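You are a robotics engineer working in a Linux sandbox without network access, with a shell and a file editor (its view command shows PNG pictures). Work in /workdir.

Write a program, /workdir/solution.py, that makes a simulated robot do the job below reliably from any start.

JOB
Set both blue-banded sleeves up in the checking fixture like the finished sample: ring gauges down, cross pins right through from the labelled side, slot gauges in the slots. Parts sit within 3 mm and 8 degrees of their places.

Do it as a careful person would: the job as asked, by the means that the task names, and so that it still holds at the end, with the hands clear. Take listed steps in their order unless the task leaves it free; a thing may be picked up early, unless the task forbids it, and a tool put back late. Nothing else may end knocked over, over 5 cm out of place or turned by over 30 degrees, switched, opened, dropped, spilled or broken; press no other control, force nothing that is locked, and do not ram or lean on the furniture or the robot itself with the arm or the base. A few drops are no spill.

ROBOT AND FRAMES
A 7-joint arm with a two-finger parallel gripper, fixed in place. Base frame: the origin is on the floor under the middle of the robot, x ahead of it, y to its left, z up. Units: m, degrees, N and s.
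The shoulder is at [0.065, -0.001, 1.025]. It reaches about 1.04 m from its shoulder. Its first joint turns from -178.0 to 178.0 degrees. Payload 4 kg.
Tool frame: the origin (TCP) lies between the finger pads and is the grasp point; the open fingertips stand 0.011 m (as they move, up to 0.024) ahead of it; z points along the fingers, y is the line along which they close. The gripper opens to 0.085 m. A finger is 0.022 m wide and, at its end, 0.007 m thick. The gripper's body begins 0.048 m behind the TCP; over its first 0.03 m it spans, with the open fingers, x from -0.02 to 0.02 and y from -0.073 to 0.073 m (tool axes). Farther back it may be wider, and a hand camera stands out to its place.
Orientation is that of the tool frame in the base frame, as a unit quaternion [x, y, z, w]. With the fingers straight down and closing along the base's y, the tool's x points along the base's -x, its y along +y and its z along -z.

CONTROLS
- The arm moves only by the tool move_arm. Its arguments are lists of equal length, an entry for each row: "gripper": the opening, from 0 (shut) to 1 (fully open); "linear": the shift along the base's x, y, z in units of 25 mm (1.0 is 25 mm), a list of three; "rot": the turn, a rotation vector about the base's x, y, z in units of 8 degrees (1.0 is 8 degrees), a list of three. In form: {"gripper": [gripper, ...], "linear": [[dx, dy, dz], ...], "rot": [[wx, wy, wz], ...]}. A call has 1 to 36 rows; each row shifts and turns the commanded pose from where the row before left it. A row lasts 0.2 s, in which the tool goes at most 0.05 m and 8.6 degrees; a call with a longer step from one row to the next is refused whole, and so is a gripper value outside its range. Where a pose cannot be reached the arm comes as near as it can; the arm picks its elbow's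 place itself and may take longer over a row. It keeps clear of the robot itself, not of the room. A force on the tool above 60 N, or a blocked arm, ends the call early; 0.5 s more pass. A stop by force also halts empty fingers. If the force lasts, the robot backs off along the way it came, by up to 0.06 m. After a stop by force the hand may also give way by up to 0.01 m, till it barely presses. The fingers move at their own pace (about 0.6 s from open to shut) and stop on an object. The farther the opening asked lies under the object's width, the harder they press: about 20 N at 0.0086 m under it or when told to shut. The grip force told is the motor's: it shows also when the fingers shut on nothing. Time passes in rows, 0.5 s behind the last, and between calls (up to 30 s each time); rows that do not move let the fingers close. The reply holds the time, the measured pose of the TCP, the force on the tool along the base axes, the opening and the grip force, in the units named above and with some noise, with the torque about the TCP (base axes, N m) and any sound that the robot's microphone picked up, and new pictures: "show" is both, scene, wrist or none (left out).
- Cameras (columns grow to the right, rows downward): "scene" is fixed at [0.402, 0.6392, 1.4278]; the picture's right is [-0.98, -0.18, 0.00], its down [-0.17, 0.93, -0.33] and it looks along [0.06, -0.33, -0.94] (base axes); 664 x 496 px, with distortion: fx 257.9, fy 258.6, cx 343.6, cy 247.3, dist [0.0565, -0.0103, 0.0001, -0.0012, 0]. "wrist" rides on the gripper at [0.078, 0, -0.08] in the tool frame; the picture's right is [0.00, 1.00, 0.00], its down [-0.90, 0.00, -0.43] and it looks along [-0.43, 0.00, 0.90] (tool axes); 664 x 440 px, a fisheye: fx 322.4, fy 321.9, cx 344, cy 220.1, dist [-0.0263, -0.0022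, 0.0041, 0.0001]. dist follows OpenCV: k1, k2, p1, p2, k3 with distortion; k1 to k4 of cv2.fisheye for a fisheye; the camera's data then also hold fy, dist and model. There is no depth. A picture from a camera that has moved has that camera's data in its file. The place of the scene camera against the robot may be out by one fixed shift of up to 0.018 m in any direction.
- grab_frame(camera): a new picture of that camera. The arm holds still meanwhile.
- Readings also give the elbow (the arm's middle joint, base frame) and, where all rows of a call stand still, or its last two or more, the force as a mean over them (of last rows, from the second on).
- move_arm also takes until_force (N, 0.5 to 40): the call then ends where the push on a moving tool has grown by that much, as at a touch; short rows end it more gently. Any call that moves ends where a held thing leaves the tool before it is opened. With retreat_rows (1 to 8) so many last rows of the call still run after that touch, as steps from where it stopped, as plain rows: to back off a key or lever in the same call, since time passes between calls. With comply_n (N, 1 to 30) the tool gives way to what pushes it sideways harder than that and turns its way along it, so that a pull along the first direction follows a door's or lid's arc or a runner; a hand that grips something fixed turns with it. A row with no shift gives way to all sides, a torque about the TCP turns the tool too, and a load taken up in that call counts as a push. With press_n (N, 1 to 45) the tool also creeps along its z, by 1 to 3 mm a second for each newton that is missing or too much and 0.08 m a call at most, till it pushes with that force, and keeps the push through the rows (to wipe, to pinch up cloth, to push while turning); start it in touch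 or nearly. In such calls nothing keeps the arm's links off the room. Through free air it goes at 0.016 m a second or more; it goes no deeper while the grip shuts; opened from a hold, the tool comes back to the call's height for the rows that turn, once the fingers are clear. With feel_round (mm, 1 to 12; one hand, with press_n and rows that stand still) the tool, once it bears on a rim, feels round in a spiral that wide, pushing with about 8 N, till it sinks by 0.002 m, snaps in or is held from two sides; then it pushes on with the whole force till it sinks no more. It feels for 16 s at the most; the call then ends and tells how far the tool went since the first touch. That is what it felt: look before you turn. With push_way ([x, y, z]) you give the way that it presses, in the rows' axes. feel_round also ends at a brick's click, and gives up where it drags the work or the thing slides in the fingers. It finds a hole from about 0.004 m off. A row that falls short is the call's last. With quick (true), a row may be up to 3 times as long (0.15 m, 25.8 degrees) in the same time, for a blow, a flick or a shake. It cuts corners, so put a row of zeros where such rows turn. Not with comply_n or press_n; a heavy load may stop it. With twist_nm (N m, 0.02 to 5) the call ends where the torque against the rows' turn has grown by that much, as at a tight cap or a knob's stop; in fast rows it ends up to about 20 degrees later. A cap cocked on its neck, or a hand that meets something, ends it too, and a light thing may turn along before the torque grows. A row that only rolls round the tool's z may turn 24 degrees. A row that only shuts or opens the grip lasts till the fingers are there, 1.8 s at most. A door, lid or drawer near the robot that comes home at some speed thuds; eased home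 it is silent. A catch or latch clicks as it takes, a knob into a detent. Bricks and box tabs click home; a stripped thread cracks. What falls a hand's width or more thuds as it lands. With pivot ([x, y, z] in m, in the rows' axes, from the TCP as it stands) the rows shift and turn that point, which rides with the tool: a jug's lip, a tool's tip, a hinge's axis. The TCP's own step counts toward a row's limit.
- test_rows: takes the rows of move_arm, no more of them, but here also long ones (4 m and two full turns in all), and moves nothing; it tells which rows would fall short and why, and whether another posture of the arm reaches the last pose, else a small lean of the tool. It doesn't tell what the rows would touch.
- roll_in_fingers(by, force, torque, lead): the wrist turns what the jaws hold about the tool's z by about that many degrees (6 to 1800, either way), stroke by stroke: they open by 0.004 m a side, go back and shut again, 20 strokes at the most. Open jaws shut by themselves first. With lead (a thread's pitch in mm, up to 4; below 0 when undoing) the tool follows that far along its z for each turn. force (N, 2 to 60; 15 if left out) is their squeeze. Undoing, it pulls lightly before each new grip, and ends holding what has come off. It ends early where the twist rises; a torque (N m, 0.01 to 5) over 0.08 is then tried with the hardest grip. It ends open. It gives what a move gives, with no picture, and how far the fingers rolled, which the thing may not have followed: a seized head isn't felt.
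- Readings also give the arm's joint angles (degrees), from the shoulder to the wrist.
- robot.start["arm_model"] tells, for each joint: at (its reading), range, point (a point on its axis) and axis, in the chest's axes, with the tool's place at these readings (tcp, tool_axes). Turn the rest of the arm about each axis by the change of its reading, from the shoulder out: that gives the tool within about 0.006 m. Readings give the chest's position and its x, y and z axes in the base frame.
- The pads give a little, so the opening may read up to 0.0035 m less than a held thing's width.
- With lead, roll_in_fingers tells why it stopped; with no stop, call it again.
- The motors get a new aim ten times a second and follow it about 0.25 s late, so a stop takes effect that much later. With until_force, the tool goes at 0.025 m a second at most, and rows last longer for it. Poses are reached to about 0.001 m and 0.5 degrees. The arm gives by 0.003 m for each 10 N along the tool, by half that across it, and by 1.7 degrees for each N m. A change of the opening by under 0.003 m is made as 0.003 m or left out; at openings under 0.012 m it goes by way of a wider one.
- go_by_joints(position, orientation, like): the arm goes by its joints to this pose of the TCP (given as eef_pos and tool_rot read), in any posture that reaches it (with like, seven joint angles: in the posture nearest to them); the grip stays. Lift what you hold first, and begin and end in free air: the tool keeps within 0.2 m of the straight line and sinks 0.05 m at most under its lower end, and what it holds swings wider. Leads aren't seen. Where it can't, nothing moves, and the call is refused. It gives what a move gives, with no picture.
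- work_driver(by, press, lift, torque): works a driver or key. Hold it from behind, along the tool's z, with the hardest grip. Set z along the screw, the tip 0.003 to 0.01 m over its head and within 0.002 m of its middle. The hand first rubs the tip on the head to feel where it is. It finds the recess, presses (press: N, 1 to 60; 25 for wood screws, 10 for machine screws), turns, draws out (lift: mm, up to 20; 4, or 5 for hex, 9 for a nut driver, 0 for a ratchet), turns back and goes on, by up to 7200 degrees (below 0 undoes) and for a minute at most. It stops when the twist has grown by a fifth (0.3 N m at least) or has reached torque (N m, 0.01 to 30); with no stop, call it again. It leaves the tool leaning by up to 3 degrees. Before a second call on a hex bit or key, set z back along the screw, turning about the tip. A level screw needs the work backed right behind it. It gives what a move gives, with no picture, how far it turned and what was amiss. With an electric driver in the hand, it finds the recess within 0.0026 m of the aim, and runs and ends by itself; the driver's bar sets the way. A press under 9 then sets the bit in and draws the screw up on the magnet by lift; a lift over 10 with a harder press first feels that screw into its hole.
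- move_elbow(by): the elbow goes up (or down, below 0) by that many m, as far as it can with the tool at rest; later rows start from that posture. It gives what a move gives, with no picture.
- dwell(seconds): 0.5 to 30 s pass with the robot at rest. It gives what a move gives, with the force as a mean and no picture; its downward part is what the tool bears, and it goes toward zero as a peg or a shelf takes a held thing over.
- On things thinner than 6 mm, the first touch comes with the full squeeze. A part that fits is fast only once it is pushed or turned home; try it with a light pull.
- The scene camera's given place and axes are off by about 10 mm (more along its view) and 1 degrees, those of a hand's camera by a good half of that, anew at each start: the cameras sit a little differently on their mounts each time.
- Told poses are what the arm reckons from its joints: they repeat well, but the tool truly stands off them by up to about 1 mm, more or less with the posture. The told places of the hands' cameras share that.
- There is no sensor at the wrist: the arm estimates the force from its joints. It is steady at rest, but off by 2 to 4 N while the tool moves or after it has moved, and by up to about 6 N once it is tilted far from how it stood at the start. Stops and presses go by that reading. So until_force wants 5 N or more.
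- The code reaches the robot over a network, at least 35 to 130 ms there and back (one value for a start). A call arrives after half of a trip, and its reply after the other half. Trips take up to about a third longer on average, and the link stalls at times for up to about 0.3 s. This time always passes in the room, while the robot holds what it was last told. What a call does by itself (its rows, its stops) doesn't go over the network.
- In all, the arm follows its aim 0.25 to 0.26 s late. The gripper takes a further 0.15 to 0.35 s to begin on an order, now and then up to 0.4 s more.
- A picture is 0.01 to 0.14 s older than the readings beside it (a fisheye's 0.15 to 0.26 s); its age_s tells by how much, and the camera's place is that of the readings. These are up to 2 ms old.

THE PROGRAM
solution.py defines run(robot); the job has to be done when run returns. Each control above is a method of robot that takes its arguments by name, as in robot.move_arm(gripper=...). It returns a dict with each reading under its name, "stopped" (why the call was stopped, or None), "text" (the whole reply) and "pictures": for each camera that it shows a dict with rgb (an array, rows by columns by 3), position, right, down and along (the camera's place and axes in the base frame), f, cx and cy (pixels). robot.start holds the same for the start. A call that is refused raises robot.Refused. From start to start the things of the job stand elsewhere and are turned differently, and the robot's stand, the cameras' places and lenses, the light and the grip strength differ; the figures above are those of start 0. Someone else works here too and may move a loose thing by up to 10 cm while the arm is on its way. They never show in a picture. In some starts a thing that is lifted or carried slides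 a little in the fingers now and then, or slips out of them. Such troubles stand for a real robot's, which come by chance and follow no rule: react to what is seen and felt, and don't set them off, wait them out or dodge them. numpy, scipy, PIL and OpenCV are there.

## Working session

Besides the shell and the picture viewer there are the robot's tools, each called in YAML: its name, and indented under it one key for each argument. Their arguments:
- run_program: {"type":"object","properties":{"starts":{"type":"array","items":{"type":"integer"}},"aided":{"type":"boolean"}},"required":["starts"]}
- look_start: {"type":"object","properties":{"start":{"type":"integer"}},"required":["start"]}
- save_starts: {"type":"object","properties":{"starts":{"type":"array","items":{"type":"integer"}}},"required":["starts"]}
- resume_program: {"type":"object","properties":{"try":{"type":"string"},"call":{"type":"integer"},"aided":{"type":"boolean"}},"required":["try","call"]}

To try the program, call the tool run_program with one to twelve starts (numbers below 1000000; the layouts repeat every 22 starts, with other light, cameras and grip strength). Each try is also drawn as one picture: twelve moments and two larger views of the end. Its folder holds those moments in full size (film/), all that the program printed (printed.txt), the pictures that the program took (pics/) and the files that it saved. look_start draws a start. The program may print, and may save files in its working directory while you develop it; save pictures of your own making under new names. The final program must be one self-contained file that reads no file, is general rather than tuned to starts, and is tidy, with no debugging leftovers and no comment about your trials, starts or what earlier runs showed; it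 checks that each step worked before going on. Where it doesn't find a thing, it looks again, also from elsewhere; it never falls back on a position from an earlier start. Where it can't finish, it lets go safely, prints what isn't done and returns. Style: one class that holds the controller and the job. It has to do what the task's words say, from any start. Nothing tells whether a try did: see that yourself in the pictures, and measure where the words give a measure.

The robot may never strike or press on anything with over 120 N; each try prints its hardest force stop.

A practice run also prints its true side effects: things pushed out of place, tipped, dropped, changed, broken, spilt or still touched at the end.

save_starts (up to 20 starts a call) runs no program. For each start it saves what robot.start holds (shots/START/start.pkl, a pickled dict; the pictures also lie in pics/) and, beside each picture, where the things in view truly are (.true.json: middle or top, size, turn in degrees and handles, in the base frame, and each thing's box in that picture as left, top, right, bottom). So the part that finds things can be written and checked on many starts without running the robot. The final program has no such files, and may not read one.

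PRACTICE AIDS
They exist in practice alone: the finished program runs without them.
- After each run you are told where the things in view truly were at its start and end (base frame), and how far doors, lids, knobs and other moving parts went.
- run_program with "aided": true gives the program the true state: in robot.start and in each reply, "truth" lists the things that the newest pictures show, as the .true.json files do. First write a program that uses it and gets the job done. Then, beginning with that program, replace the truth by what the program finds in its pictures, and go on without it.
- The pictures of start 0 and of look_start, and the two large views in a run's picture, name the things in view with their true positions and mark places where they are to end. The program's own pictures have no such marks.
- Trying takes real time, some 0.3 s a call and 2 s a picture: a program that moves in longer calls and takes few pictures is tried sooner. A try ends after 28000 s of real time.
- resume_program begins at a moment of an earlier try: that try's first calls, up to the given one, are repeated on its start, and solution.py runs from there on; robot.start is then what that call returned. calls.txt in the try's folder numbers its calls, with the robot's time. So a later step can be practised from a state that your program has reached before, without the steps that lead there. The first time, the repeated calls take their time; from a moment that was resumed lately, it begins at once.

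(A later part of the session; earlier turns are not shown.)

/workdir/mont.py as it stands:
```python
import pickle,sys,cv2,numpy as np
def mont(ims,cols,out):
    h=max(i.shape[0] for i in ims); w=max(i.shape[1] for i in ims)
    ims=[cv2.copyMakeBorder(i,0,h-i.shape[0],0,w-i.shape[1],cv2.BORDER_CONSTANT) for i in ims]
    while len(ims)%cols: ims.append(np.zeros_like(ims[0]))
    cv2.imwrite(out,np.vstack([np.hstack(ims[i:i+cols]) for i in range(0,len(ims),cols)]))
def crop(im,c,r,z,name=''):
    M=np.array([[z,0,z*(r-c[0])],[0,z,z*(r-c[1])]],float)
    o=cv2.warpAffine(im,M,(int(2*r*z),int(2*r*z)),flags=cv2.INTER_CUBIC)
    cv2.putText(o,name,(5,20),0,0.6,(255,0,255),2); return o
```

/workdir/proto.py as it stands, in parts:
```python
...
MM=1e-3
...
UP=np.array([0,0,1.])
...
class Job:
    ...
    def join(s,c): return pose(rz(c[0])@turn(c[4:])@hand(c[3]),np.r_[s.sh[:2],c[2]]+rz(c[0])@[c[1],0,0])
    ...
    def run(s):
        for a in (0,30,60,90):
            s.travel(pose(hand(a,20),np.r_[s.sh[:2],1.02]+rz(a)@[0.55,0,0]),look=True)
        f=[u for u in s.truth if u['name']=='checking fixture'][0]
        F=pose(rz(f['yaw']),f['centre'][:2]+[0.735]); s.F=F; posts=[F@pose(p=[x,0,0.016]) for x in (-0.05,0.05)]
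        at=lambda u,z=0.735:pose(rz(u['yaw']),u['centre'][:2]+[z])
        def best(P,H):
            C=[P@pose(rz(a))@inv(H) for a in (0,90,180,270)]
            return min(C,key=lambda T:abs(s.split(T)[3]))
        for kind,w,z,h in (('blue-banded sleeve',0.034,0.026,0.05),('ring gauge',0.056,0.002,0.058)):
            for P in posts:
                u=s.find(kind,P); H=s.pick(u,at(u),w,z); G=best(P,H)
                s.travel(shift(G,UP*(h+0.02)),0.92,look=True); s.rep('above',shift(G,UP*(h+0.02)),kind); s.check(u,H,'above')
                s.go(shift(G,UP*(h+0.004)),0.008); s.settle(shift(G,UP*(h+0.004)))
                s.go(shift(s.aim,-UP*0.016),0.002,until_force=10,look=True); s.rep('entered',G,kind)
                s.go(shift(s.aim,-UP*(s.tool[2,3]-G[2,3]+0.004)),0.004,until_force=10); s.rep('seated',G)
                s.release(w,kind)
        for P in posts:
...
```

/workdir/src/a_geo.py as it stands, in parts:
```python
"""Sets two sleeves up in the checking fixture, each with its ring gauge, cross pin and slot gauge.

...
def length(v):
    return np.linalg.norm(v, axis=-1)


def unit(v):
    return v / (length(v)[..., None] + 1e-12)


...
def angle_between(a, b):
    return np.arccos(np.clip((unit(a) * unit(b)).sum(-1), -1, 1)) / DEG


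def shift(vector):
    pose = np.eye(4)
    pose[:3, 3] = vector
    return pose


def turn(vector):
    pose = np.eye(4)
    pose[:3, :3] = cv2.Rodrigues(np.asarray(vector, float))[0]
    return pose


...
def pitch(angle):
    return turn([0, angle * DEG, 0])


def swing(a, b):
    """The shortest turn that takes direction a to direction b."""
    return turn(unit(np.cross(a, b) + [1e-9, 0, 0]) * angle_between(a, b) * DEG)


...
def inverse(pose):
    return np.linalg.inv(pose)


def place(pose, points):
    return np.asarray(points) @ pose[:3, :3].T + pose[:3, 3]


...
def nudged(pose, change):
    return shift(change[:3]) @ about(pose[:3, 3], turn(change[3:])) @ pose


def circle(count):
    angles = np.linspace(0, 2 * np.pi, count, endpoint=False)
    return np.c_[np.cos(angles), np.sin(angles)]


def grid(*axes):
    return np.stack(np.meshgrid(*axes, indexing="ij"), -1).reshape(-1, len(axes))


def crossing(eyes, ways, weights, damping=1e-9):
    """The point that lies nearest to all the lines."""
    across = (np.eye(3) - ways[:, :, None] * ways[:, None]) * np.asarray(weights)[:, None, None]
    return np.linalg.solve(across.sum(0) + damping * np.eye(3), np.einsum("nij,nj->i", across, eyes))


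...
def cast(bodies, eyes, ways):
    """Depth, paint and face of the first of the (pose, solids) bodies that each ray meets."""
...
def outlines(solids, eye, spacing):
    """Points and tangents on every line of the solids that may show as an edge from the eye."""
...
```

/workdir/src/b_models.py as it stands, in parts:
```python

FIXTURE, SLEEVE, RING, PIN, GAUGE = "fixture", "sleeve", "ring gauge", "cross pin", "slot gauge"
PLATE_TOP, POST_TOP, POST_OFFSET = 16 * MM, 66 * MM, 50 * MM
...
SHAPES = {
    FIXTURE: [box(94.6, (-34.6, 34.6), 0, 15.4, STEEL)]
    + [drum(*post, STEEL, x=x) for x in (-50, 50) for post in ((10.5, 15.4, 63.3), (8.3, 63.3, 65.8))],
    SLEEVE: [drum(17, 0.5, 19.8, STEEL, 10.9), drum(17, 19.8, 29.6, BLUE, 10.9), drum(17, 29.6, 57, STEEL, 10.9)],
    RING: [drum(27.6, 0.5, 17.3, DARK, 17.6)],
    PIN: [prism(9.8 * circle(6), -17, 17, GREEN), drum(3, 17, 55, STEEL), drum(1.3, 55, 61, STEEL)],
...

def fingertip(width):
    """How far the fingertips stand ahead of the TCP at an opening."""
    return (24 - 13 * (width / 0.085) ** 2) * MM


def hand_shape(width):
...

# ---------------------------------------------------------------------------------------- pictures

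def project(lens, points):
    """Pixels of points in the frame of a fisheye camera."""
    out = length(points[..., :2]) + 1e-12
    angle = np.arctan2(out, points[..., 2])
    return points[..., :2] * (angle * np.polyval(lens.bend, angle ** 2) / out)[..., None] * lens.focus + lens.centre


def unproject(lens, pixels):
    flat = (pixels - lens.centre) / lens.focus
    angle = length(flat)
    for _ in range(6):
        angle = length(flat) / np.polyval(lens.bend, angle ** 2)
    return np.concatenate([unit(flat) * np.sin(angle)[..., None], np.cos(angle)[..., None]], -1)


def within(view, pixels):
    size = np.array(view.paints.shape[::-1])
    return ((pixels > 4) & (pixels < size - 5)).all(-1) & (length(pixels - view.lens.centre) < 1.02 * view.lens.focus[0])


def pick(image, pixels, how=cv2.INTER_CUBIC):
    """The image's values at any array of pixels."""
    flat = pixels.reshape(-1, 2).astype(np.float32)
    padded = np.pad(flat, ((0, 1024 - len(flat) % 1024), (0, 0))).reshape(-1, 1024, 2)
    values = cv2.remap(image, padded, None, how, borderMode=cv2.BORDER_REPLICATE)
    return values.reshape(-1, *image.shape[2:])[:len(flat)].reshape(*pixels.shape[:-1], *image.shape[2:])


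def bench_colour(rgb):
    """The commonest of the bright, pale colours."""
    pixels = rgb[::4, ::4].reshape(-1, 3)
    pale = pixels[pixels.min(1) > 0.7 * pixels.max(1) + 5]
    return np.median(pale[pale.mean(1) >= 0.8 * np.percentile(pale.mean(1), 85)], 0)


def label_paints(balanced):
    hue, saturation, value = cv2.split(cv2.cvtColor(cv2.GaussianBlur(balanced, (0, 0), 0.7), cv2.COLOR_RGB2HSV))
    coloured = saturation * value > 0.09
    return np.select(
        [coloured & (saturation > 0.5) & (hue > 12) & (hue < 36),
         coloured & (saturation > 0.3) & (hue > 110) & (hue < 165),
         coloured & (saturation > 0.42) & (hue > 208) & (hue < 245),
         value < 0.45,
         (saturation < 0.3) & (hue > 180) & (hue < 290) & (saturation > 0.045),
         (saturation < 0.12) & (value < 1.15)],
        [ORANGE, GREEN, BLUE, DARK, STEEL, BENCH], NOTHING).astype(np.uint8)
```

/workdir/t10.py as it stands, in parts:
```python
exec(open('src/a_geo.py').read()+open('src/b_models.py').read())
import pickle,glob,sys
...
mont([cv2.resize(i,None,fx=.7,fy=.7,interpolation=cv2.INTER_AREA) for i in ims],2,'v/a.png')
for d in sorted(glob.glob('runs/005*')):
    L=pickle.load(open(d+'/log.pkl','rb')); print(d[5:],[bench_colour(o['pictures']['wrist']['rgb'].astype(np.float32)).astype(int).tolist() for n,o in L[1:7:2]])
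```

View /workdir/v/a.png

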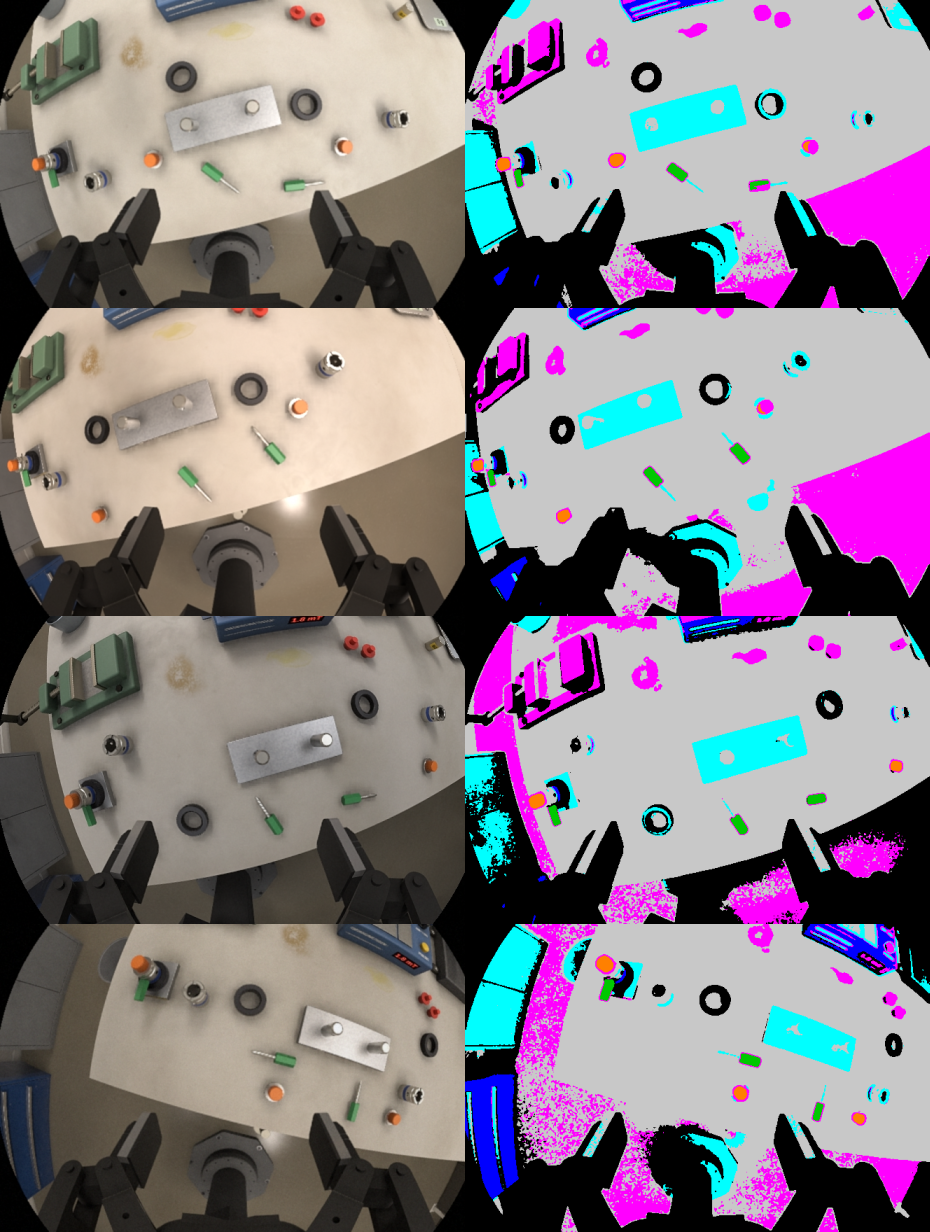

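```bash
cd /workdir && cat > src/c_see.py <<'E'

# How the picture's colour changes on passing onto a paint.
CUES = np.zeros((8, 3))
CUES[[DARK, ORANGE, GREEN, BLUE]] = [(-0.33, -0.33, -0.33), (0.7, 0, -0.7), (-0.6, 1, -0.4), (-0.6, -0.3, 0.9)]


def visible_edges(pose, solids, others, eye, spacing):
    """Points of a body that show as edges, with the direction across each edge and the colour step there."""
    points, tangents = outlines(solids, place(inverse(pose), eye), spacing)
    sights = place(pose, points) - eye
    far = length(sights)
    across = np.cross(tangents @ pose[:3, :3].T, unit(sights))
    shows = length(across) > 0.15
    across = unit(across)
    either_side = [unit(sights + side * 0.12 * MM * across) for side in (-1, 1)]
    depth, paint, face = (x.reshape(2, -1) for x in cast([(pose, solids)], eye, np.concatenate(either_side)))
    depth = np.minimum(depth, 9)
    crease = (face[0] != face[1]) & (len(solids[0].z) and solids[0].corners is not None) & (paint[0] == STEEL)
    shows &= (depth.max(0) > far - MM) & ((paint[0] != paint[1]) | (abs(depth[0] - depth[1]) > 4 * MM) | crease)
    for side in (-1, 1):
        shows[shows] = cast(others, eye, unit(sights + side * 1.2 * MM * across)[shows])[0] > far[shows] - MM
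    return points[shows], sights[shows], across[shows], (CUES[paint[1]] - CUES[paint[0]])[shows]


def find_edges(view, camera, pose, solids, others, reach):
    """Looks for a body's edges within some pixels of where they should be. Each find is a plane through the eye."""
    spacing = 3 * length(pose[:3, 3] - camera[:3, 3]) / view.lens.focus[0]
    points, sights, across, cues = visible_edges(pose, solids, others, camera[:3, 3], min(spacing, 2 * MM))
    pixels = project(view.lens, sights @ camera[:3, :3])
    normals = unit(project(view.lens, (sights + 1e-5 * across) @ camera[:3, :3]) - pixels)
    points, pixels, normals, cues = (x[within(view, pixels)] for x in (points, pixels, normals, cues))
    tangents, steps = normals[:, ::-1] * [-1, 1], np.arange(-reach - 1, reach + 1.1, 0.5)
    profiles = sum(pick(view.image, (pixels + k * tangents)[:, None] + steps[:, None] * normals[:, None])
                   for k in (-1, 0, 1)) / 3
    slopes = profiles[:, 2:] - profiles[:, :-2]
    cued = cues.any(1)
    strength = np.where(cued[:, None], np.einsum("nsc,nc->ns", slopes, cues), abs(slopes.mean(2)))
    before, here, after, steps = strength[:, :-2], strength[:, 1:-1], strength[:, 2:], steps[2:-2]
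    peaks = np.where((here >= before) & (here > after), here, 0)
    best = np.arange(len(peaks)), (np.sqrt(np.maximum(peaks, 0)) * np.exp(-(steps / reach) ** 2)).argmax(1)
    offsets = steps[best[1]] + 0.25 * (before - after)[best] / np.minimum((before - 2 * here + after)[best], -1e-6)
    offsets = np.clip(offsets, -reach, reach)
    found = pixels + offsets[:, None] * normals
    planes = unit(np.cross(unproject(view.lens, found + tangents / 2), unproject(view.lens, found - tangents / 2)))
    weights = np.clip(peaks[best] / 0.06, 0, 1) * (peaks[best] > 0.01)
    return SimpleNamespace(points=points, planes=planes * view.lens.focus[0], weights=weights * np.where(cued, 1, 0.6),
                           support=weights * np.exp(-offsets ** 2 / 2), pixels=pixels, found=found)


class Job:
    def __init__(self, robot):
        self.robot = robot
        self.read(robot.start)
        camera = robot.start["pictures"]["wrist"]
        axes = Rotation.from_matrix(np.array([camera["right"], camera["down"], camera["along"]]).T).as_matrix()
        self.mount = inverse(self.tool) @ np.block([[axes, np.c_[camera["position"]]], [0, 0, 0, 1]])
        self.bench = None
        self.things = []
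        self.views = []

    def read(self, reply):
        self.reply = reply
        self.tool = shift(reply["eef_pos"]) @ turn(Rotation.from_quat(reply["tool_rot"]).as_rotvec())
        self.width = reply["gripper_width"]
        return reply

    def new_view(self):
        camera = self.reply["pictures"]["wrist"]
        lens = SimpleNamespace(focus=np.array([camera["f"], camera["fy"]]), centre=np.array([camera["cx"], camera["cy"]]),
                               bend=np.r_[camera["dist"][::-1], 1])
        rgb = camera["rgb"].astype(np.float32)
        image = rgb / bench_colour(rgb)
        view = SimpleNamespace(lens=lens, image=image, paints=label_paints(image), tool=self.tool,
                               hand=(self.tool, hand_shape(self.width)))
        self.views.append(view)
        return view

    def surroundings(self, thing, view, pose=None):
        """The bodies that may hide a thing in a view."""
        pose = thing.pose if pose is None else pose
        return [view.hand] + [(other.pose, SHAPES[other.kind]) for other in self.things
                              if other is not thing and length(other.pose[:3, 3] - pose[:3, 3]) < 0.17]

    def fit(self, things, views, spread, reaches=(6, 4, 3, 2), axes=np.eye(3), calibrate=False):
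        """Moves things till their edges lie on those in the views.

        spread(thing) tells how far each may be off along and about the axes. A calibration also
        adjusts the camera's mount and the bench's height.
        """
        frame = np.kron(np.eye(2), axes)
        spreads = np.concatenate([np.array([8 * MM] * 3 + [1.5 * DEG] * 3 + [10 * MM]) * calibrate]
                                 + [spread(thing) for thing in things])
        stiffness, moved = (spreads + 1e-8) ** -2, np.zeros(len(spreads))
        for reach in reaches:
            finds = [(7 + 6 * i, thing, view, find_edges(view, view.tool @ self.mount, thing.pose, SHAPES[thing.kind],
                                                         self.surroundings(thing, view), reach))
                     for i, thing in enumerate(things) for view in views
                     if length(thing.pose[:3, 3] - view.tool[:3, 3]) < 0.45]
            for _ in range(5):
                normal, pull = np.diag(stiffness), stiffness * moved
                for first, thing, view, edges in finds:
                    camera, points = view.tool @ self.mount, place(thing.pose, edges.points)
                    sights = points - camera[:3, 3]
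                    planes = edges.planes @ camera[:3, :3].T / length(sights)[:, None]
                    misses = (planes * sights).sum(1)
                    slopes = np.c_[-planes @ view.tool[:3, :3], np.cross(planes, sights) @ view.tool[:3, :3], planes[:, 2],
                                   np.c_[planes, np.cross(points - thing.pose[:3, 3], planes)] @ frame]
                    weights = 0.3 * edges.weights / (1 + (misses / (0.3 * reach)) ** 2)
                    unknowns = np.r_[:7, first:first + 6]
                    normal[np.ix_(unknowns, unknowns)] += slopes.T @ (slopes * weights[:, None])
                    pull[unknowns] += slopes.T @ (weights * misses)
                change = -np.linalg.solve(normal, pull)
                moved += change
                if calibrate:
                    self.mount, self.bench = nudged(self.mount, change[:6]), self.bench + change[6]
                for thing, own in zip(things, change[7:].reshape(-1, 6)):
                    thing.pose = shift(change[6] * UP) @ nudged(thing.pose, frame @ own)
        for thing in things:
            support = np.concatenate([[]] + [edges.support for _, other, _, edges in finds if other is thing])
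            thing.support = support.sum() / (len(support) + 10)
E
cat > dev.py <<'E'
import glob,pickle,sys,time,os
exec(''.join(open(f).read() for f in sorted(glob.glob('/workdir/src/*.py'))))
from mont import *
np.set_printoptions(suppress=True,precision=2,linewidth=200)
def dbg(*a): pass
NS=SimpleNamespace
KIND={'checking fixture':FIXTURE,'blue-banded sleeve':SLEEVE,'ring gauge':RING,'cross pin':PIN,'slot gauge':GAUGE}
def load(d):
    return pickle.load(open(glob.glob(f'/workdir/runs/{d}/log.pkl')[0],'rb'))
def true_pose(u):
    k=KIND[u['name']]; c=np.array(u['centre'],float); T=yaw(u['yaw'])
    if k==PIN: return shift(c+[0,0,.00066 if c[2]<.744 else 0])@T@turn([-np.pi/2,0,0])@shift([0,0,-.022])
    return shift(c-[0,0,u['size'][2]/2 if c[2]>.769 else c[2]-.735])@T
def true_things(T): return [NS(kind=KIND[u['name']],pose=true_pose(u)) for u in T if u['name'] in KIND]
def getview(j,o):
    j.read(o); v=j.new_view(); v.rgb=o['pictures']['wrist']['rgb']; v.truth=o.get('truth'); return v
def draw(j,v,things,r=None,size=330,name='',found=True,c3=None):
    cam=v.tool@j.mount; c3=things[0].pose[:3,3] if c3 is None else c3; c=project(v.lens,place(inverse(cam),c3))
    if r is None: r=0.065*322/length(c3-cam[:3,3])
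    z=size/2/r; M=np.array([[z,0,z*(r-c[0])],[0,z,z*(r-c[1])]],float)
    o=cv2.warpAffine(np.clip(v.image[:,:,::-1]*200,0,255).astype(np.uint8),M,(size,size),flags=cv2.INTER_CUBIC)
    for t in things:
        e=find_edges(v,cam,t.pose,SHAPES[t.kind],j.surroundings(t,v),2)
        for p in (e.pixels-c+r)*z: cv2.circle(o,(int(p[0]*16),int(p[1]*16)),12,(255,0,255),-1,cv2.LINE_AA,4)
    cv2.putText(o,str(name),(5,18),0,0.5,(0,0,255),1); return o
def flat(t): return np.array([20*MM,20*MM,0,0,0,0.5 if t.kind in(FIXTURE,PIN) else 0])
E
cat > t11.py <<'E'
from dev import *
out={}
for d in sorted(glob.glob('runs/005*')):
    L=load(d[5:]); j=Job(NS(start=L[0][1])); j.bench=.735
    V=[getview(j,o) for n,o in L[:-1]]; j.things=true_things(L[-1][1]); P0=[t.pose for t in j.things]; M0=j.mount
    t=time.time(); j.fit(j.things,V,flat,(10,8,6,4,3,2),calibrate=True)
    print(d[9:],round(time.time()-t,1),gap(M0,j.mount)*np.repeat([1e3,57.3],3),round(j.bench*1e3,2),np.array([length(gap(a,t.pose)[:2])*1e3 for a,t in zip(P0,j.things)]).round(1),np.array([t.support for t in j.things]))
    out[d]=(j.mount,j.bench,j.things)
pickle.dump(out,open('cal5.pkl','wb'))
E
python3 t11.py
```

```text
start0 4.0 [-7.86 -1.52  2.21 -0.52  0.22 -0.57] 734.64 [1.  0.4 1.2 0.7 0.9 0.6 0.8 1.  0.2] [0.9  0.8  0.69 0.8  0.82 0.68 0.65 0.81 0.82]
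start10 4.4 [-0.47 -7.11 -5.61  0.15  0.42 -0.32] 735.94 [1.  0.7 1.6 0.6 0.4 1.  1.7 1.5 0.7] [0.92 0.82 0.74 0.87 0.92 0.76 0.78 0.87 0.86]
start11 3.9 [-2.51  1.83 -6.85 -0.32 -0.48  0.48] 734.87 [0.7 0.5 1.8 0.8 0.8 1.6 0.6 1.  0.6] [0.87 0.74 0.74 0.72 0.86 0.81 0.72 0.8  0.83]
start15 3.5 [-0.58  3.54 -1.27 -0.14 -0.36  0.06] 734.17 [1.2 0.4 0.2 0.9 0.2 0.4 1.2 0.5 0.5] [0.92 0.74 0.78 0.82 0.9  0.76 0.74 0.83 0.85]
start2 3.9 [-2.95  1.35  8.11 -0.24  0.29 -0.14] 734.81 [0.6 0.6 1.7 0.4 0.7 0.6 0.9 0.1 0. ] [0.88 0.8  0.68 0.79 0.88 0.7  0.69 0.79 0.81]
start3 4.2 [-1.44  0.08  3.5  -0.31 -0.24  0.27] 735.3 [1.1 0.6 0.8 0.4 0.7 1.5 2.  0.5 0.5] [0.89 0.76 0.71 0.8  0.91 0.77 0.71 0.84 0.83]
start4 3.9 [-0.78  2.03  6.71 -0.65  0.26  0.47] 735.33 [0.2 0.6 1.3 0.6 0.6 0.6 1.3 0.6 0.6] [0.91 0.81 0.74 0.86 0.92 0.9  0.83 0.83 0.84]
start5 4.7 [-1.6   4.72 -5.15  0.   -0.4  -0.13] 735.02 [0.5 0.1 0.2 0.2 1.1 0.8 1.5 0.4 0.9] [0.91 0.78 0.75 0.82 0.91 0.77 0.68 0.8  0.84]
start6 4.1 [-1.07  2.38 -1.25 -0.64 -1.02  0.3 ] 735.33 [0.9 1.  1.4 1.3 1.1 3.3 1.3 0.6 0.6] [0.9  0.74 0.7  0.84 0.9  0.84 0.72 0.84 0.85]
start7 4.1 [ 2.56  3.06 -7.85  0.1   0.09  0.05] 735.21 [0.3 0.5 0.7 0.1 0.5 0.6 1.4 0.4 0.6] [0.87 0.75 0.69 0.8  0.87 0.82 0.74 0.81 0.83]
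start8 3.8 [-1.96  2.   -3.33  0.73 -0.06  0.22] 735.09 [0.5 0.1 1.5 0.7 0.3 0.6 0.5 0.7 0.3] [0.92 0.79 0.72 0.82 0.87 0.84 0.73 0.83 0.83]
start9 4.1 [  3.37  -4.54 -10.2   -0.28  -0.16   0.19] 736.06 [1.9 1.3 2.9 2.6 1.9 2.6 1.  2.2 1.7] [0.86 0.69 0.77 0.81 0.83 0.82 0.71 0.83 0.82]
```

```bash
cd /workdir && cat > t12.py <<'E'
from dev import *
C=pickle.load(open('cal5.pkl','rb')); S={k:[] for k in (STEEL,DARK,ORANGE,GREEN,BLUE)}; S['plate']=[]
for d in sorted(glob.glob('runs/005*')):
    L=load(d[5:]); j=Job(NS(start=L[0][1])); j.mount,j.bench,j.things=C[d]
    for n,o in L[:-1]:
        v=getview(j,o); cam=v.tool@j.mount; hsv=cv2.cvtColor(cv2.GaussianBlur(v.image,(0,0),0.7),cv2.COLOR_RGB2HSV)
        for t in j.things:
            if length(t.pose[:3,3]-cam[:3,3])>0.55: continue
            c=project(v.lens,place(inverse(cam),t.pose[:3,3]+[0,0,.01])); r=int((0.11 if t.kind==FIXTURE else 0.05)*322/length(t.pose[:3,3]-cam[:3,3]))
            px=grid(np.arange(-r,r),np.arange(-r,r))+c.round(); w=unproject(v.lens,px)@cam[:3,:3].T
            dp,p,f=cast([(t.pose,SHAPES[t.kind])],cam[:3,3],w); ok=within(v,px)&(cast(j.surroundings(t,v),cam[:3,3],w)[0]>dp)
            key={FIXTURE:STEEL,SLEEVE:BLUE,RING:DARK,PIN:GREEN,GAUGE:ORANGE}[t.kind]
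            m=cv2.erode(((p==key)&ok).reshape(2*r,2*r).astype(np.uint8),np.ones((3,3))).ravel()>0
            if m.sum()>5:
                q=px[m].astype(int); a=hsv[q[:,1],q[:,0]]; S[key].append(np.percentile(a,[15,50,85],axis=0))
for k,a in S.items():
    if a:
        a=np.array(a); print(k,len(a))
        for i,n in enumerate('hsv'): print('  ',n,'p15:',np.percentile(a[:,0,i],[0,3,10,50]),'p50',np.percentile(a[:,1,i],[0,3,50,97,100]),'p85:',np.percentile(a[:,2,i],[50,90,97,100]))
E
python3 t12.py
```

```text
2 95
   h p15: [ 73.29 198.47 211.42 216.17] p50 [214.62 216.36 219.75 223.47 227.83] p85: [222.38 226.75 228.7  231.14]
   s p15: [0.03 0.03 0.05 0.07] p50 [0.06 0.06 0.09 0.11 0.12] p85: [0.1  0.13 0.16 0.19]
   v p15: [0.51 0.61 0.68 0.89] p50 [0.57 0.78 1.1  1.36 1.52] p85: [1.33 1.54 1.6  1.68]
3 175
   h p15: [13.34 18.34 23.73 36.78] p50 [ 33.71  44.64 228.18 243.13 250.1 ] p85: [250.43 296.24 312.91 329.48]
   s p15: [0.02 0.02 0.03 0.04] p50 [0.04 0.05 0.07 0.1  0.22] p85: [0.1  0.13 0.2  0.4 ]
   v p15: [0.07 0.09 0.1  0.14] p50 [0.14 0.16 0.27 0.46 0.62] p85: [0.36 0.51 0.55 0.67]
4 134
   h p15: [14.46 20.31 20.65 21.58] p50 [15.57 21.2  22.76 24.84 28.17] p85: [23.71 25.25 26.58 31.2 ]
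   s p15: [0.32 0.52 0.56 0.64] p50 [0.32 0.56 0.68 0.74 0.76] p85: [0.72 0.76 0.77 0.78]
   v p15: [0.29 0.47 0.52 0.62] p50 [0.3  0.61 0.99 1.22 1.24] p85: [1.2  1.26 1.29 1.32]
5 177
   h p15: [117.77 129.29 133.   136.34] p50 [131.5  134.82 138.94 140.66 142.67] p85: [140.44 141.66 143.01 144.42]
   s p15: [0.24 0.3  0.34 0.4 ] p50 [0.29 0.34 0.44 0.5  0.52] p85: [0.49 0.51 0.52 0.53]
   v p15: [0.25 0.35 0.43 0.57] p50 [0.36 0.51 0.74 0.86 0.88] p85: [0.86 0.92 0.97 1.01]
6 105
   h p15: [224.59 225.73 226.44 227.12] p50 [225.62 226.73 227.91 230.06 231.85] p85: [228.78 230.91 231.69 232.77]
   s p15: [0.24 0.29 0.33 0.44] p50 [0.3  0.36 0.53 0.59 0.6 ] p85: [0.56 0.61 0.62 0.62]
   v p15: [0.38 0.4  0.43 0.51] p50 [0.41 0.43 0.54 0.66 0.71] p85: [0.58 0.67 0.71 0.76]
```

```bash
cd /workdir && python3 - <<'E'
s=open('src/b_models.py').read()
a=s.index("    return np.select("); 
s=s[:a]+'''    return np.select(
        [coloured & (saturation > 0.38) & (hue > 13) & (hue < 33),
         coloured & (saturation > 0.22) & (hue > 118) & (hue < 160),
         coloured & (saturation > 0.25) & (hue > 219) & (hue < 240),
         value < 0.58,
         (saturation > 0.04) & (saturation < 0.25) & (hue > 185) & (hue < 270),
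         (saturation < 0.12) & (value < 1.25)],
        [ORANGE, GREEN, BLUE, DARK, STEEL, BENCH], NOTHING).astype(np.uint8)


def blobs(view, paint):
    """The outlines of the patches of one paint, as arrays of pixels."""
    found, _ = cv2.findContours((view.paints == paint).astype(np.uint8), cv2.RETR_LIST, cv2.CHAIN_APPROX_NONE)
    return [outline[:, 0].astype(float) for outline in found if cv2.contourArea(outline, True) < -5]

'''
s=s.replace('''

def fingertip(''','''# paint: what a part is known by; mark: where that lies along its axis; size: how far it spreads from there.
PARTS = {
    SLEEVE: SimpleNamespace(paint=BLUE, mark=25 * MM, size=18 * MM),
    RING: SimpleNamespace(paint=DARK, mark=9 * MM, size=29 * MM),
    PIN: SimpleNamespace(paint=GREEN, mark=0, size=20 * MM),
    GAUGE: SimpleNamespace(paint=ORANGE, mark=21 * MM, size=16 * MM),
}
PIN_REST = 8.66 * MM


def mark_of(thing):
    return place(thing.pose, PARTS[thing.kind].mark * UP)


def lying(heading):
    """The turn of a part that lies with its axis along a heading."""
    return yaw(heading) @ pitch(90) @ yaw(90)


def fingertip(''')
open('src/b_models.py','w').write(s)
E
cat > src/d_find.py <<'E'

    def sightlines(self, thing, views):
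        """Rays round a part's mark from every view, with whether each shows the part's paint and how far it runs free."""
        part, centre = PARTS[thing.kind], mark_of(thing)
        disc = grid(*[np.linspace(-1, 1, 26)] * 2)
        disc = 1.4 * part.size * np.pad(disc[length(disc) < 1], ((0, 0), (0, 1)))
        rays = []
        for number, view in enumerate(views):
            camera = view.tool @ self.mount
            eye = camera[:3, 3]
            ways = unit(centre - eye + place(swing(UP, centre - eye), disc))
            pixels = project(view.lens, ways @ camera[:3, :3])
            if length(centre - eye) < 0.62 and within(view, pixels).mean() > 0.5:
                free, hit, _ = cast(self.surroundings(thing, view), eye, ways)
                usable = within(view, pixels) & (hit != part.paint) & ((hit != HAND) | (part.paint != DARK))
                usable &= (free > length(centre - eye) - part.size) & ((hit == NOTHING) | (part.paint != DARK) | (free > length(centre - eye)))
                shown = pick(view.paints, pixels, cv2.INTER_NEAREST) == part.paint
                rays.append(np.c_[np.tile(np.r_[number, eye], (len(ways), 1)), ways, shown, free][usable])
        rays = np.concatenate(rays + [np.zeros((0, 9))])
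        return SimpleNamespace(view=rays[:, 0], eyes=rays[:, 1:4], ways=rays[:, 4:7], shown=rays[:, 7] > 0, free=rays[:, 8])

    def overlap(self, kind, pose, rays):
        """How well a part's paint covers what the rays show (0 to 1), and a shift that would centre it better."""
        depth, paint, _ = cast([(pose, SHAPES[kind])], rays.eyes, rays.ways)
        clear = depth <= rays.free
        due = (paint == PARTS[kind].paint) & clear
        shown = rays.shown & (clear | np.isinf(depth))
        offsets, ways, weights = [np.zeros(3)], [UP], [0]
        for number in np.unique(rays.view):
            a, b = due & (rays.view == number), shown & (rays.view == number)
            if a.any() and b.any():
                offsets.append((rays.ways[b].mean(0) - rays.ways[a].mean(0)) * depth[a].mean())
                ways.append(unit(rays.ways[a].mean(0)))
                weights.append(min(a.sum(), b.sum()))
        return (due & shown).sum() / ((due | shown).sum() + 8), crossing(np.array(offsets), np.array(ways), weights, 3)

    def likeness(self, thing, views):
        return self.overlap(thing.kind, thing.pose, self.sightlines(thing, views))[0]

    def spots(self, kind, views):
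        """Points where patches of a part's paint and size meet from two views."""
        part, sights, points = PARTS[kind], [], []
        for view in views:
            camera = view.tool @ self.mount
            outlines_seen = [unproject(view.lens, outline) @ camera[:3, :3].T for outline in blobs(view, part.paint)]
            sights.append([(camera[:3, 3], unit(ways.mean(0)), length(ways - ways.mean(0)).max()) for ways in outlines_seen])
        low, high = (0.55, 0.95) if self.bench is None else (self.bench - 0.015, self.bench + 0.11)
        for first, second in combinations(sights, 2):
            for pair in ((a, b) for a in first for b in second):
                eyes, ways, spreads = map(np.array, zip(*pair))
                point = crossing(eyes, ways, [1, 1])
                far = ((point - eyes) * ways).sum(1)
                sizes, miss = far * spreads / part.size, length(eyes + far[:, None] * ways - point).sum()
                if (low < point[2] < high and miss < 0.7 * part.size and angle_between(*ways) > 10
                        and sizes.min() > 0.5 and sizes.max() < 1.4):
                    points.append((miss, point))
        distinct = []
        for _, point in sorted(points, key=lambda entry: entry[0]):
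            if all(length(point - other) > 0.6 * part.size for other in distinct):
                distinct.append(point)
        return distinct

    def recognise(self, kind, point, views, any_way):
        """The part whose paint lies at a point, in the pose that explains the views best; None if none does."""
        turns = [lying(heading) for heading in range(0, 180, 15)] if kind == PIN else [np.eye(4)]
        if any_way:
            turns += [lying(heading) @ turn([slope * DEG, 0, 0]) for slope in (0, -25, -55)
                      for heading in range(0, 360, 20 if slope > -50 else 45)]
        to_foot = shift(-PARTS[kind].mark * UP)
        rays = self.sightlines(SimpleNamespace(kind=kind, pose=shift(point) @ to_foot), views)
        trials = []
        for rotation in turns:
            pose = shift(point) @ rotation @ to_foot
            for _ in range(3):
                likeness, better = self.overlap(kind, pose, rays)
                pose = shift(better) @ pose
            trials.append((likeness, pose))
        trials.sort(key=lambda trial: -trial[0])
        poses = [pose for likeness, pose in trials[:4 if any_way else 1] if likeness > 0.4]
        if kind == PIN or (any_way and kind != RING):
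            poses += [pose @ inverse(to_foot) @ pitch(180) @ to_foot for pose in poses]
        things = [SimpleNamespace(kind=kind, pose=pose) for pose in poses]
        for thing in things:
            self.fit([thing], views, lambda _: np.array([5 * MM] * 3 + [(10 if any_way else 1) * DEG] * 2 + [0.2]), (4, 3, 2))
            thing.likeness = self.likeness(thing, views)
            thing.score = thing.likeness + thing.support
        return max(things, key=lambda thing: thing.score, default=None)
E
cat > t13.py <<'E'
from dev import *
for d in sys.argv[1:]:
    L=load(d); j=Job(NS(start=L[0][2]))
    V=[getview(j,o) for n,kw,o in L[1:] if o.get('pictures')][:4]
    T={}
    for v in V:
        for u in v.truth: T[(u['name'],tuple(u['centre']))]=u
    TT=true_things(T.values()); t0=time.time(); print(d)
    for kind in PARTS:
        S=j.spots(kind,V); R=[j.recognise(kind,p,V,False) for p in S]; R=sorted([r for r in R if r],key=lambda r:-r.score); out=[]; seen=[]
        for r in R:
            if any(length(mark_of(r)-mark_of(q))<0.02 for q in seen): continue
            seen.append(r)
            t=min([t for t in TT if t.kind==kind],key=lambda t:length(t.pose[:3,3]-r.pose[:3,3]))
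            out.append('%.2f+%.2f e%.0f a%.0f z%.0f'%(r.likeness,r.support,length(t.pose[:3,3]-r.pose[:3,3])*1e3,angle_between(t.pose[:3,2],r.pose[:3,2]),r.pose[2,3]*1e3-735))
        print('  ',kind[:6],len(S),' | '.join(out))
    print('  t',round(time.time()-t0,1))
E
python3 t13.py 007_start0 008_start{1,2,3,4,5,6}
```

```text
007_start0
   sleeve 3 0.46+0.78 e8 a0 z2
   ring g 7 0.69+0.66 e8 a0 z1 | 0.46+0.00 e237 a0 z-12 | 0.42+0.00 e223 a0 z5
   cross  4 0.78+0.67 e7 a2 z10 | 0.48+0.30 e23 a179 z28 | 0.53+0.00 e349 a127 z52
   slot g 2 0.79+0.72 e9 a0 z5 | 0.70+0.69 e11 a0 z3
  t 1.3
008_start1
   sleeve 7 0.42+0.43 e132 a0 z11
   ring g 24 0.70+0.60 e7 a0 z-6 | 0.67+0.57 e6 a0 z-4 | 0.41+0.32 e332 a0 z10 | 0.44+0.00 e250 a0 z-21
   cross  14 0.78+0.63 e342 a141 z51 | 0.67+0.55 e11 a4 z-2 | 0.65+0.57 e5 a6 z9
   slot g 5 0.71+0.46 e252 a0 z65 | 0.63+0.53 e6 a0 z-4 | 0.64+0.52 e6 a0 z-5
  t 3.0
008_start2
   sleeve 5 0.60+0.71 e7 a0 z7 | 0.30+0.22 e104 a0 z28
   ring g 25 0.77+0.88 e9 a0 z9 | 0.74+0.85 e9 a0 z9 | 0.39+0.29 e315 a0 z-5 | 0.38+0.20 e313 a0 z-23 | 0.00+0.00 e387 a0 z-149
   cross  5 0.88+0.73 e8 a1 z16 | 0.88+0.70 e10 a2 z18 | 0.81+0.47 e199 a157 z62
   slot g 4 0.86+0.75 e11 a0 z11 | 0.83+0.76 e9 a0 z9 | 0.87+0.00 e149 a0 z75 | 0.51+0.00 e515 a0 z17
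  t 1.9
008_start3
   sleeve 6 0.46+0.75 e6 a0 z5 | 0.54+0.63 e3 a1 z2 | 0.52+0.48 e108 a1 z18
   ring g 19 0.75+0.92 e4 a0 z4 | 0.77+0.85 e6 a0 z6
   cross  6 0.85+0.76 e5 a1 z12 | 0.83+0.70 e405 a154 z55 | 0.80+0.71 e2 a0 z10 | 0.44+0.12 e133 a159 z137
   slot g 3 0.88+0.82 e253 a0 z70 | 0.80+0.80 e6 a0 z5 | 0.83+0.74 e3 a0 z3
  t 2.2
008_start4
   sleeve 9 0.65+0.77 e9 a0 z4 | 0.62+0.56 e123 a0 z23 | 0.28+0.70 e11 a0 z9
   ring g 15 0.74+0.93 e10 a0 z6 | 0.34+0.38 e200 a0 z-4
   cross  6 0.81+0.71 e7 a0 z15 | 0.84+0.65 e6 a1 z13 | 0.77+0.51 e344 a19 z60
   slot g 7 0.85+0.86 e6 a0 z-1 | 0.88+0.81 e9 a0 z8 | 0.78+0.63 e165 a0 z75 | 0.45+0.00 e530 a0 z-18 | 0.43+0.00 e510 a0 z-2
  t 2.4
008_start5
   sleeve 8 0.47+0.65 e11 a0 z-8 | 0.48+0.61 e13 a0 z-9 | 0.50+0.48 e101 a0 z10
   ring g 20 0.74+0.93 e10 a0 z-7 | 0.74+0.90 e13 a0 z-7 | 0.35+0.00 e174 a0 z-165
   cross  7 0.81+0.72 e11 a1 z0 | 0.84+0.67 e278 a91 z47 | 0.83+0.67 e13 a1 z-2
   slot g 5 0.84+0.78 e311 a0 z63 | 0.85+0.75 e11 a0 z-9 | 0.79+0.66 e11 a0 z-8
  t 2.5
008_start6
   sleeve 7 0.54+0.71 e16 a0 z-6 | 0.62+0.60 e102 a1 z11 | 0.50+0.67 e12 a0 z-5 | 0.59+0.40 e83 a0 z54 | 0.40+0.15 e89 a0 z-72
   ring g 22 0.75+0.92 e11 a0 z-7 | 0.72+0.89 e12 a0 z-3 | 0.41+0.38 e238 a0 z4 | 0.46+0.32 e13 a0 z9 | 0.41+0.09 e240 a0 z-14
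   cross  9 0.84+0.78 e12 a1 z1 | 0.86+0.70 e332 a42 z48
   slot g 5 0.87+0.86 e11 a0 z-6 | 0.89+0.83 e12 a0 z-6 | 0.88+0.84 e210 a0 z64
  t 2.8
```

```bash
cd /workdir && python3 - <<'E'
import pickle,numpy as np
np.set_printoptions(suppress=True,precision=4,linewidth=200)
for s in (0,1,5,12):
    S=pickle.load(open(f'shots/{s}/start.pkl','rb')); m=S['arm_model']; print(S['chest position'],np.array(m['point'])[:2].ravel(),np.array(m['axis'])[:2].ravel(), S['eef_pos'])
E
cat > t14.py <<'E'
from dev import *
# calibrate the aided logs on all empty-hand views where nothing has moved yet / per-view truth; then test sleeve marks
out={}
for d in ['007_start0']+[f'008_start{i}' for i in range(1,7)]:
    L=load(d); j=Job(NS(start=L[0][2])); j.bench=.735
    V=[getview(j,o) for n,kw,o in L[1:] if o.get('pictures')]
    # fixed things: fixture + gauges (until first pin insertion)
    idx=[i for i,(n,kw,o) in enumerate(L) if i and o.get('pictures')]
    T={}
    for v in V[:4]:
        for u in v.truth: T[(u['name'],tuple(u['centre']))]=u
    TT=true_things(T.values()); j.things=TT; M0=j.mount
    j.fit(TT,V[:5],flat,(12,10,8,6,4),calibrate=True)
    j.things=[t for t in TT if t.kind in(FIXTURE,PIN,GAUGE)]
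    W=[v for v in V[:32] if v.hand[1][1].corners[0,1]>0]
    j.fit(j.things,W,flat,(6,4,3,2,2),calibrate=True)
    print(d,gap(M0,j.mount)*np.repeat([1e3,57.3],3),round(j.bench*1e3,2),[round(t.support,2) for t in j.things])
    out[d]=j.mount
pickle.dump(out,open('cal8.pkl','wb'))
E
python3 t14.py
```

```text
[0.0, 0.0001, 1.025] [ 0.06    0.     -0.1284  0.0652 -0.0014  0.    ] [ 0.      0.      1.     -0.9644  0.2645  0.    ] [0.1746, 0.4255, 1.0404]
[0.0, 0.0, 1.025] [ 0.06    0.     -0.1284  0.061  -0.0053  0.    ] [ 0.      0.      1.     -0.1795  0.9838  0.    ] [0.4674, 0.224, 1.0386]
[-0.0, 0.0001, 1.0248] [ 0.06    0.     -0.1284  0.059  -0.0053  0.    ] [0.     0.     1.     0.1862 0.9825 0.    ] [0.4372, 0.143, 1.0107]
[0.0, -0.0001, 1.0247] [ 0.06    0.     -0.1284  0.0616 -0.0051  0.    ] [ 0.      0.      1.     -0.2909  0.9567  0.    ] [0.482, 0.2506, 0.9985]
007_start0 [-10.78  -0.48   1.66  -0.35   0.36  -0.46] 735.03 [np.float64(0.61), np.float64(0.75), np.float64(0.35), np.float64(0.83), np.float64(0.58)]
008_start1 [-0.38  2.99 -2.33  0.02  0.15 -0.56] 733.27 [np.float64(0.59), np.float64(0.76), np.float64(0.6), np.float64(0.81), np.float64(0.62)]
008_start2 [ 0.07  0.86 -1.21 -0.03  0.26 -0.28] 744.21 [np.float64(0.62), np.float64(0.77), np.float64(0.51), np.float64(0.65), np.float64(0.49)]
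008_start3 [-0.78 -1.3   5.3  -0.37 -0.33  0.2 ] 733.7 [np.float64(0.59), np.float64(0.81), np.float64(0.65), np.float64(0.81), np.float64(0.61)]
008_start4 [-1.43  0.87  8.01 -0.8  -0.16  0.5 ] 734.19 [np.float64(0.63), np.float64(0.82), np.float64(0.71), np.float64(0.85), np.float64(0.67)]
008_start5 [ 0.08  3.28 -3.97 -0.1  -0.52 -0.04] 734.05 [np.float64(0.67), np.float64(0.77), np.float64(0.56), np.float64(0.81), np.float64(0.7)]
008_start6 [ 0.51  2.16 -0.17 -0.52 -1.19  0.26] 735.14 [np.float64(0.49), np.float64(0.84), np.float64(0.72), np.float64(0.85), np.float64(0.68)]
```

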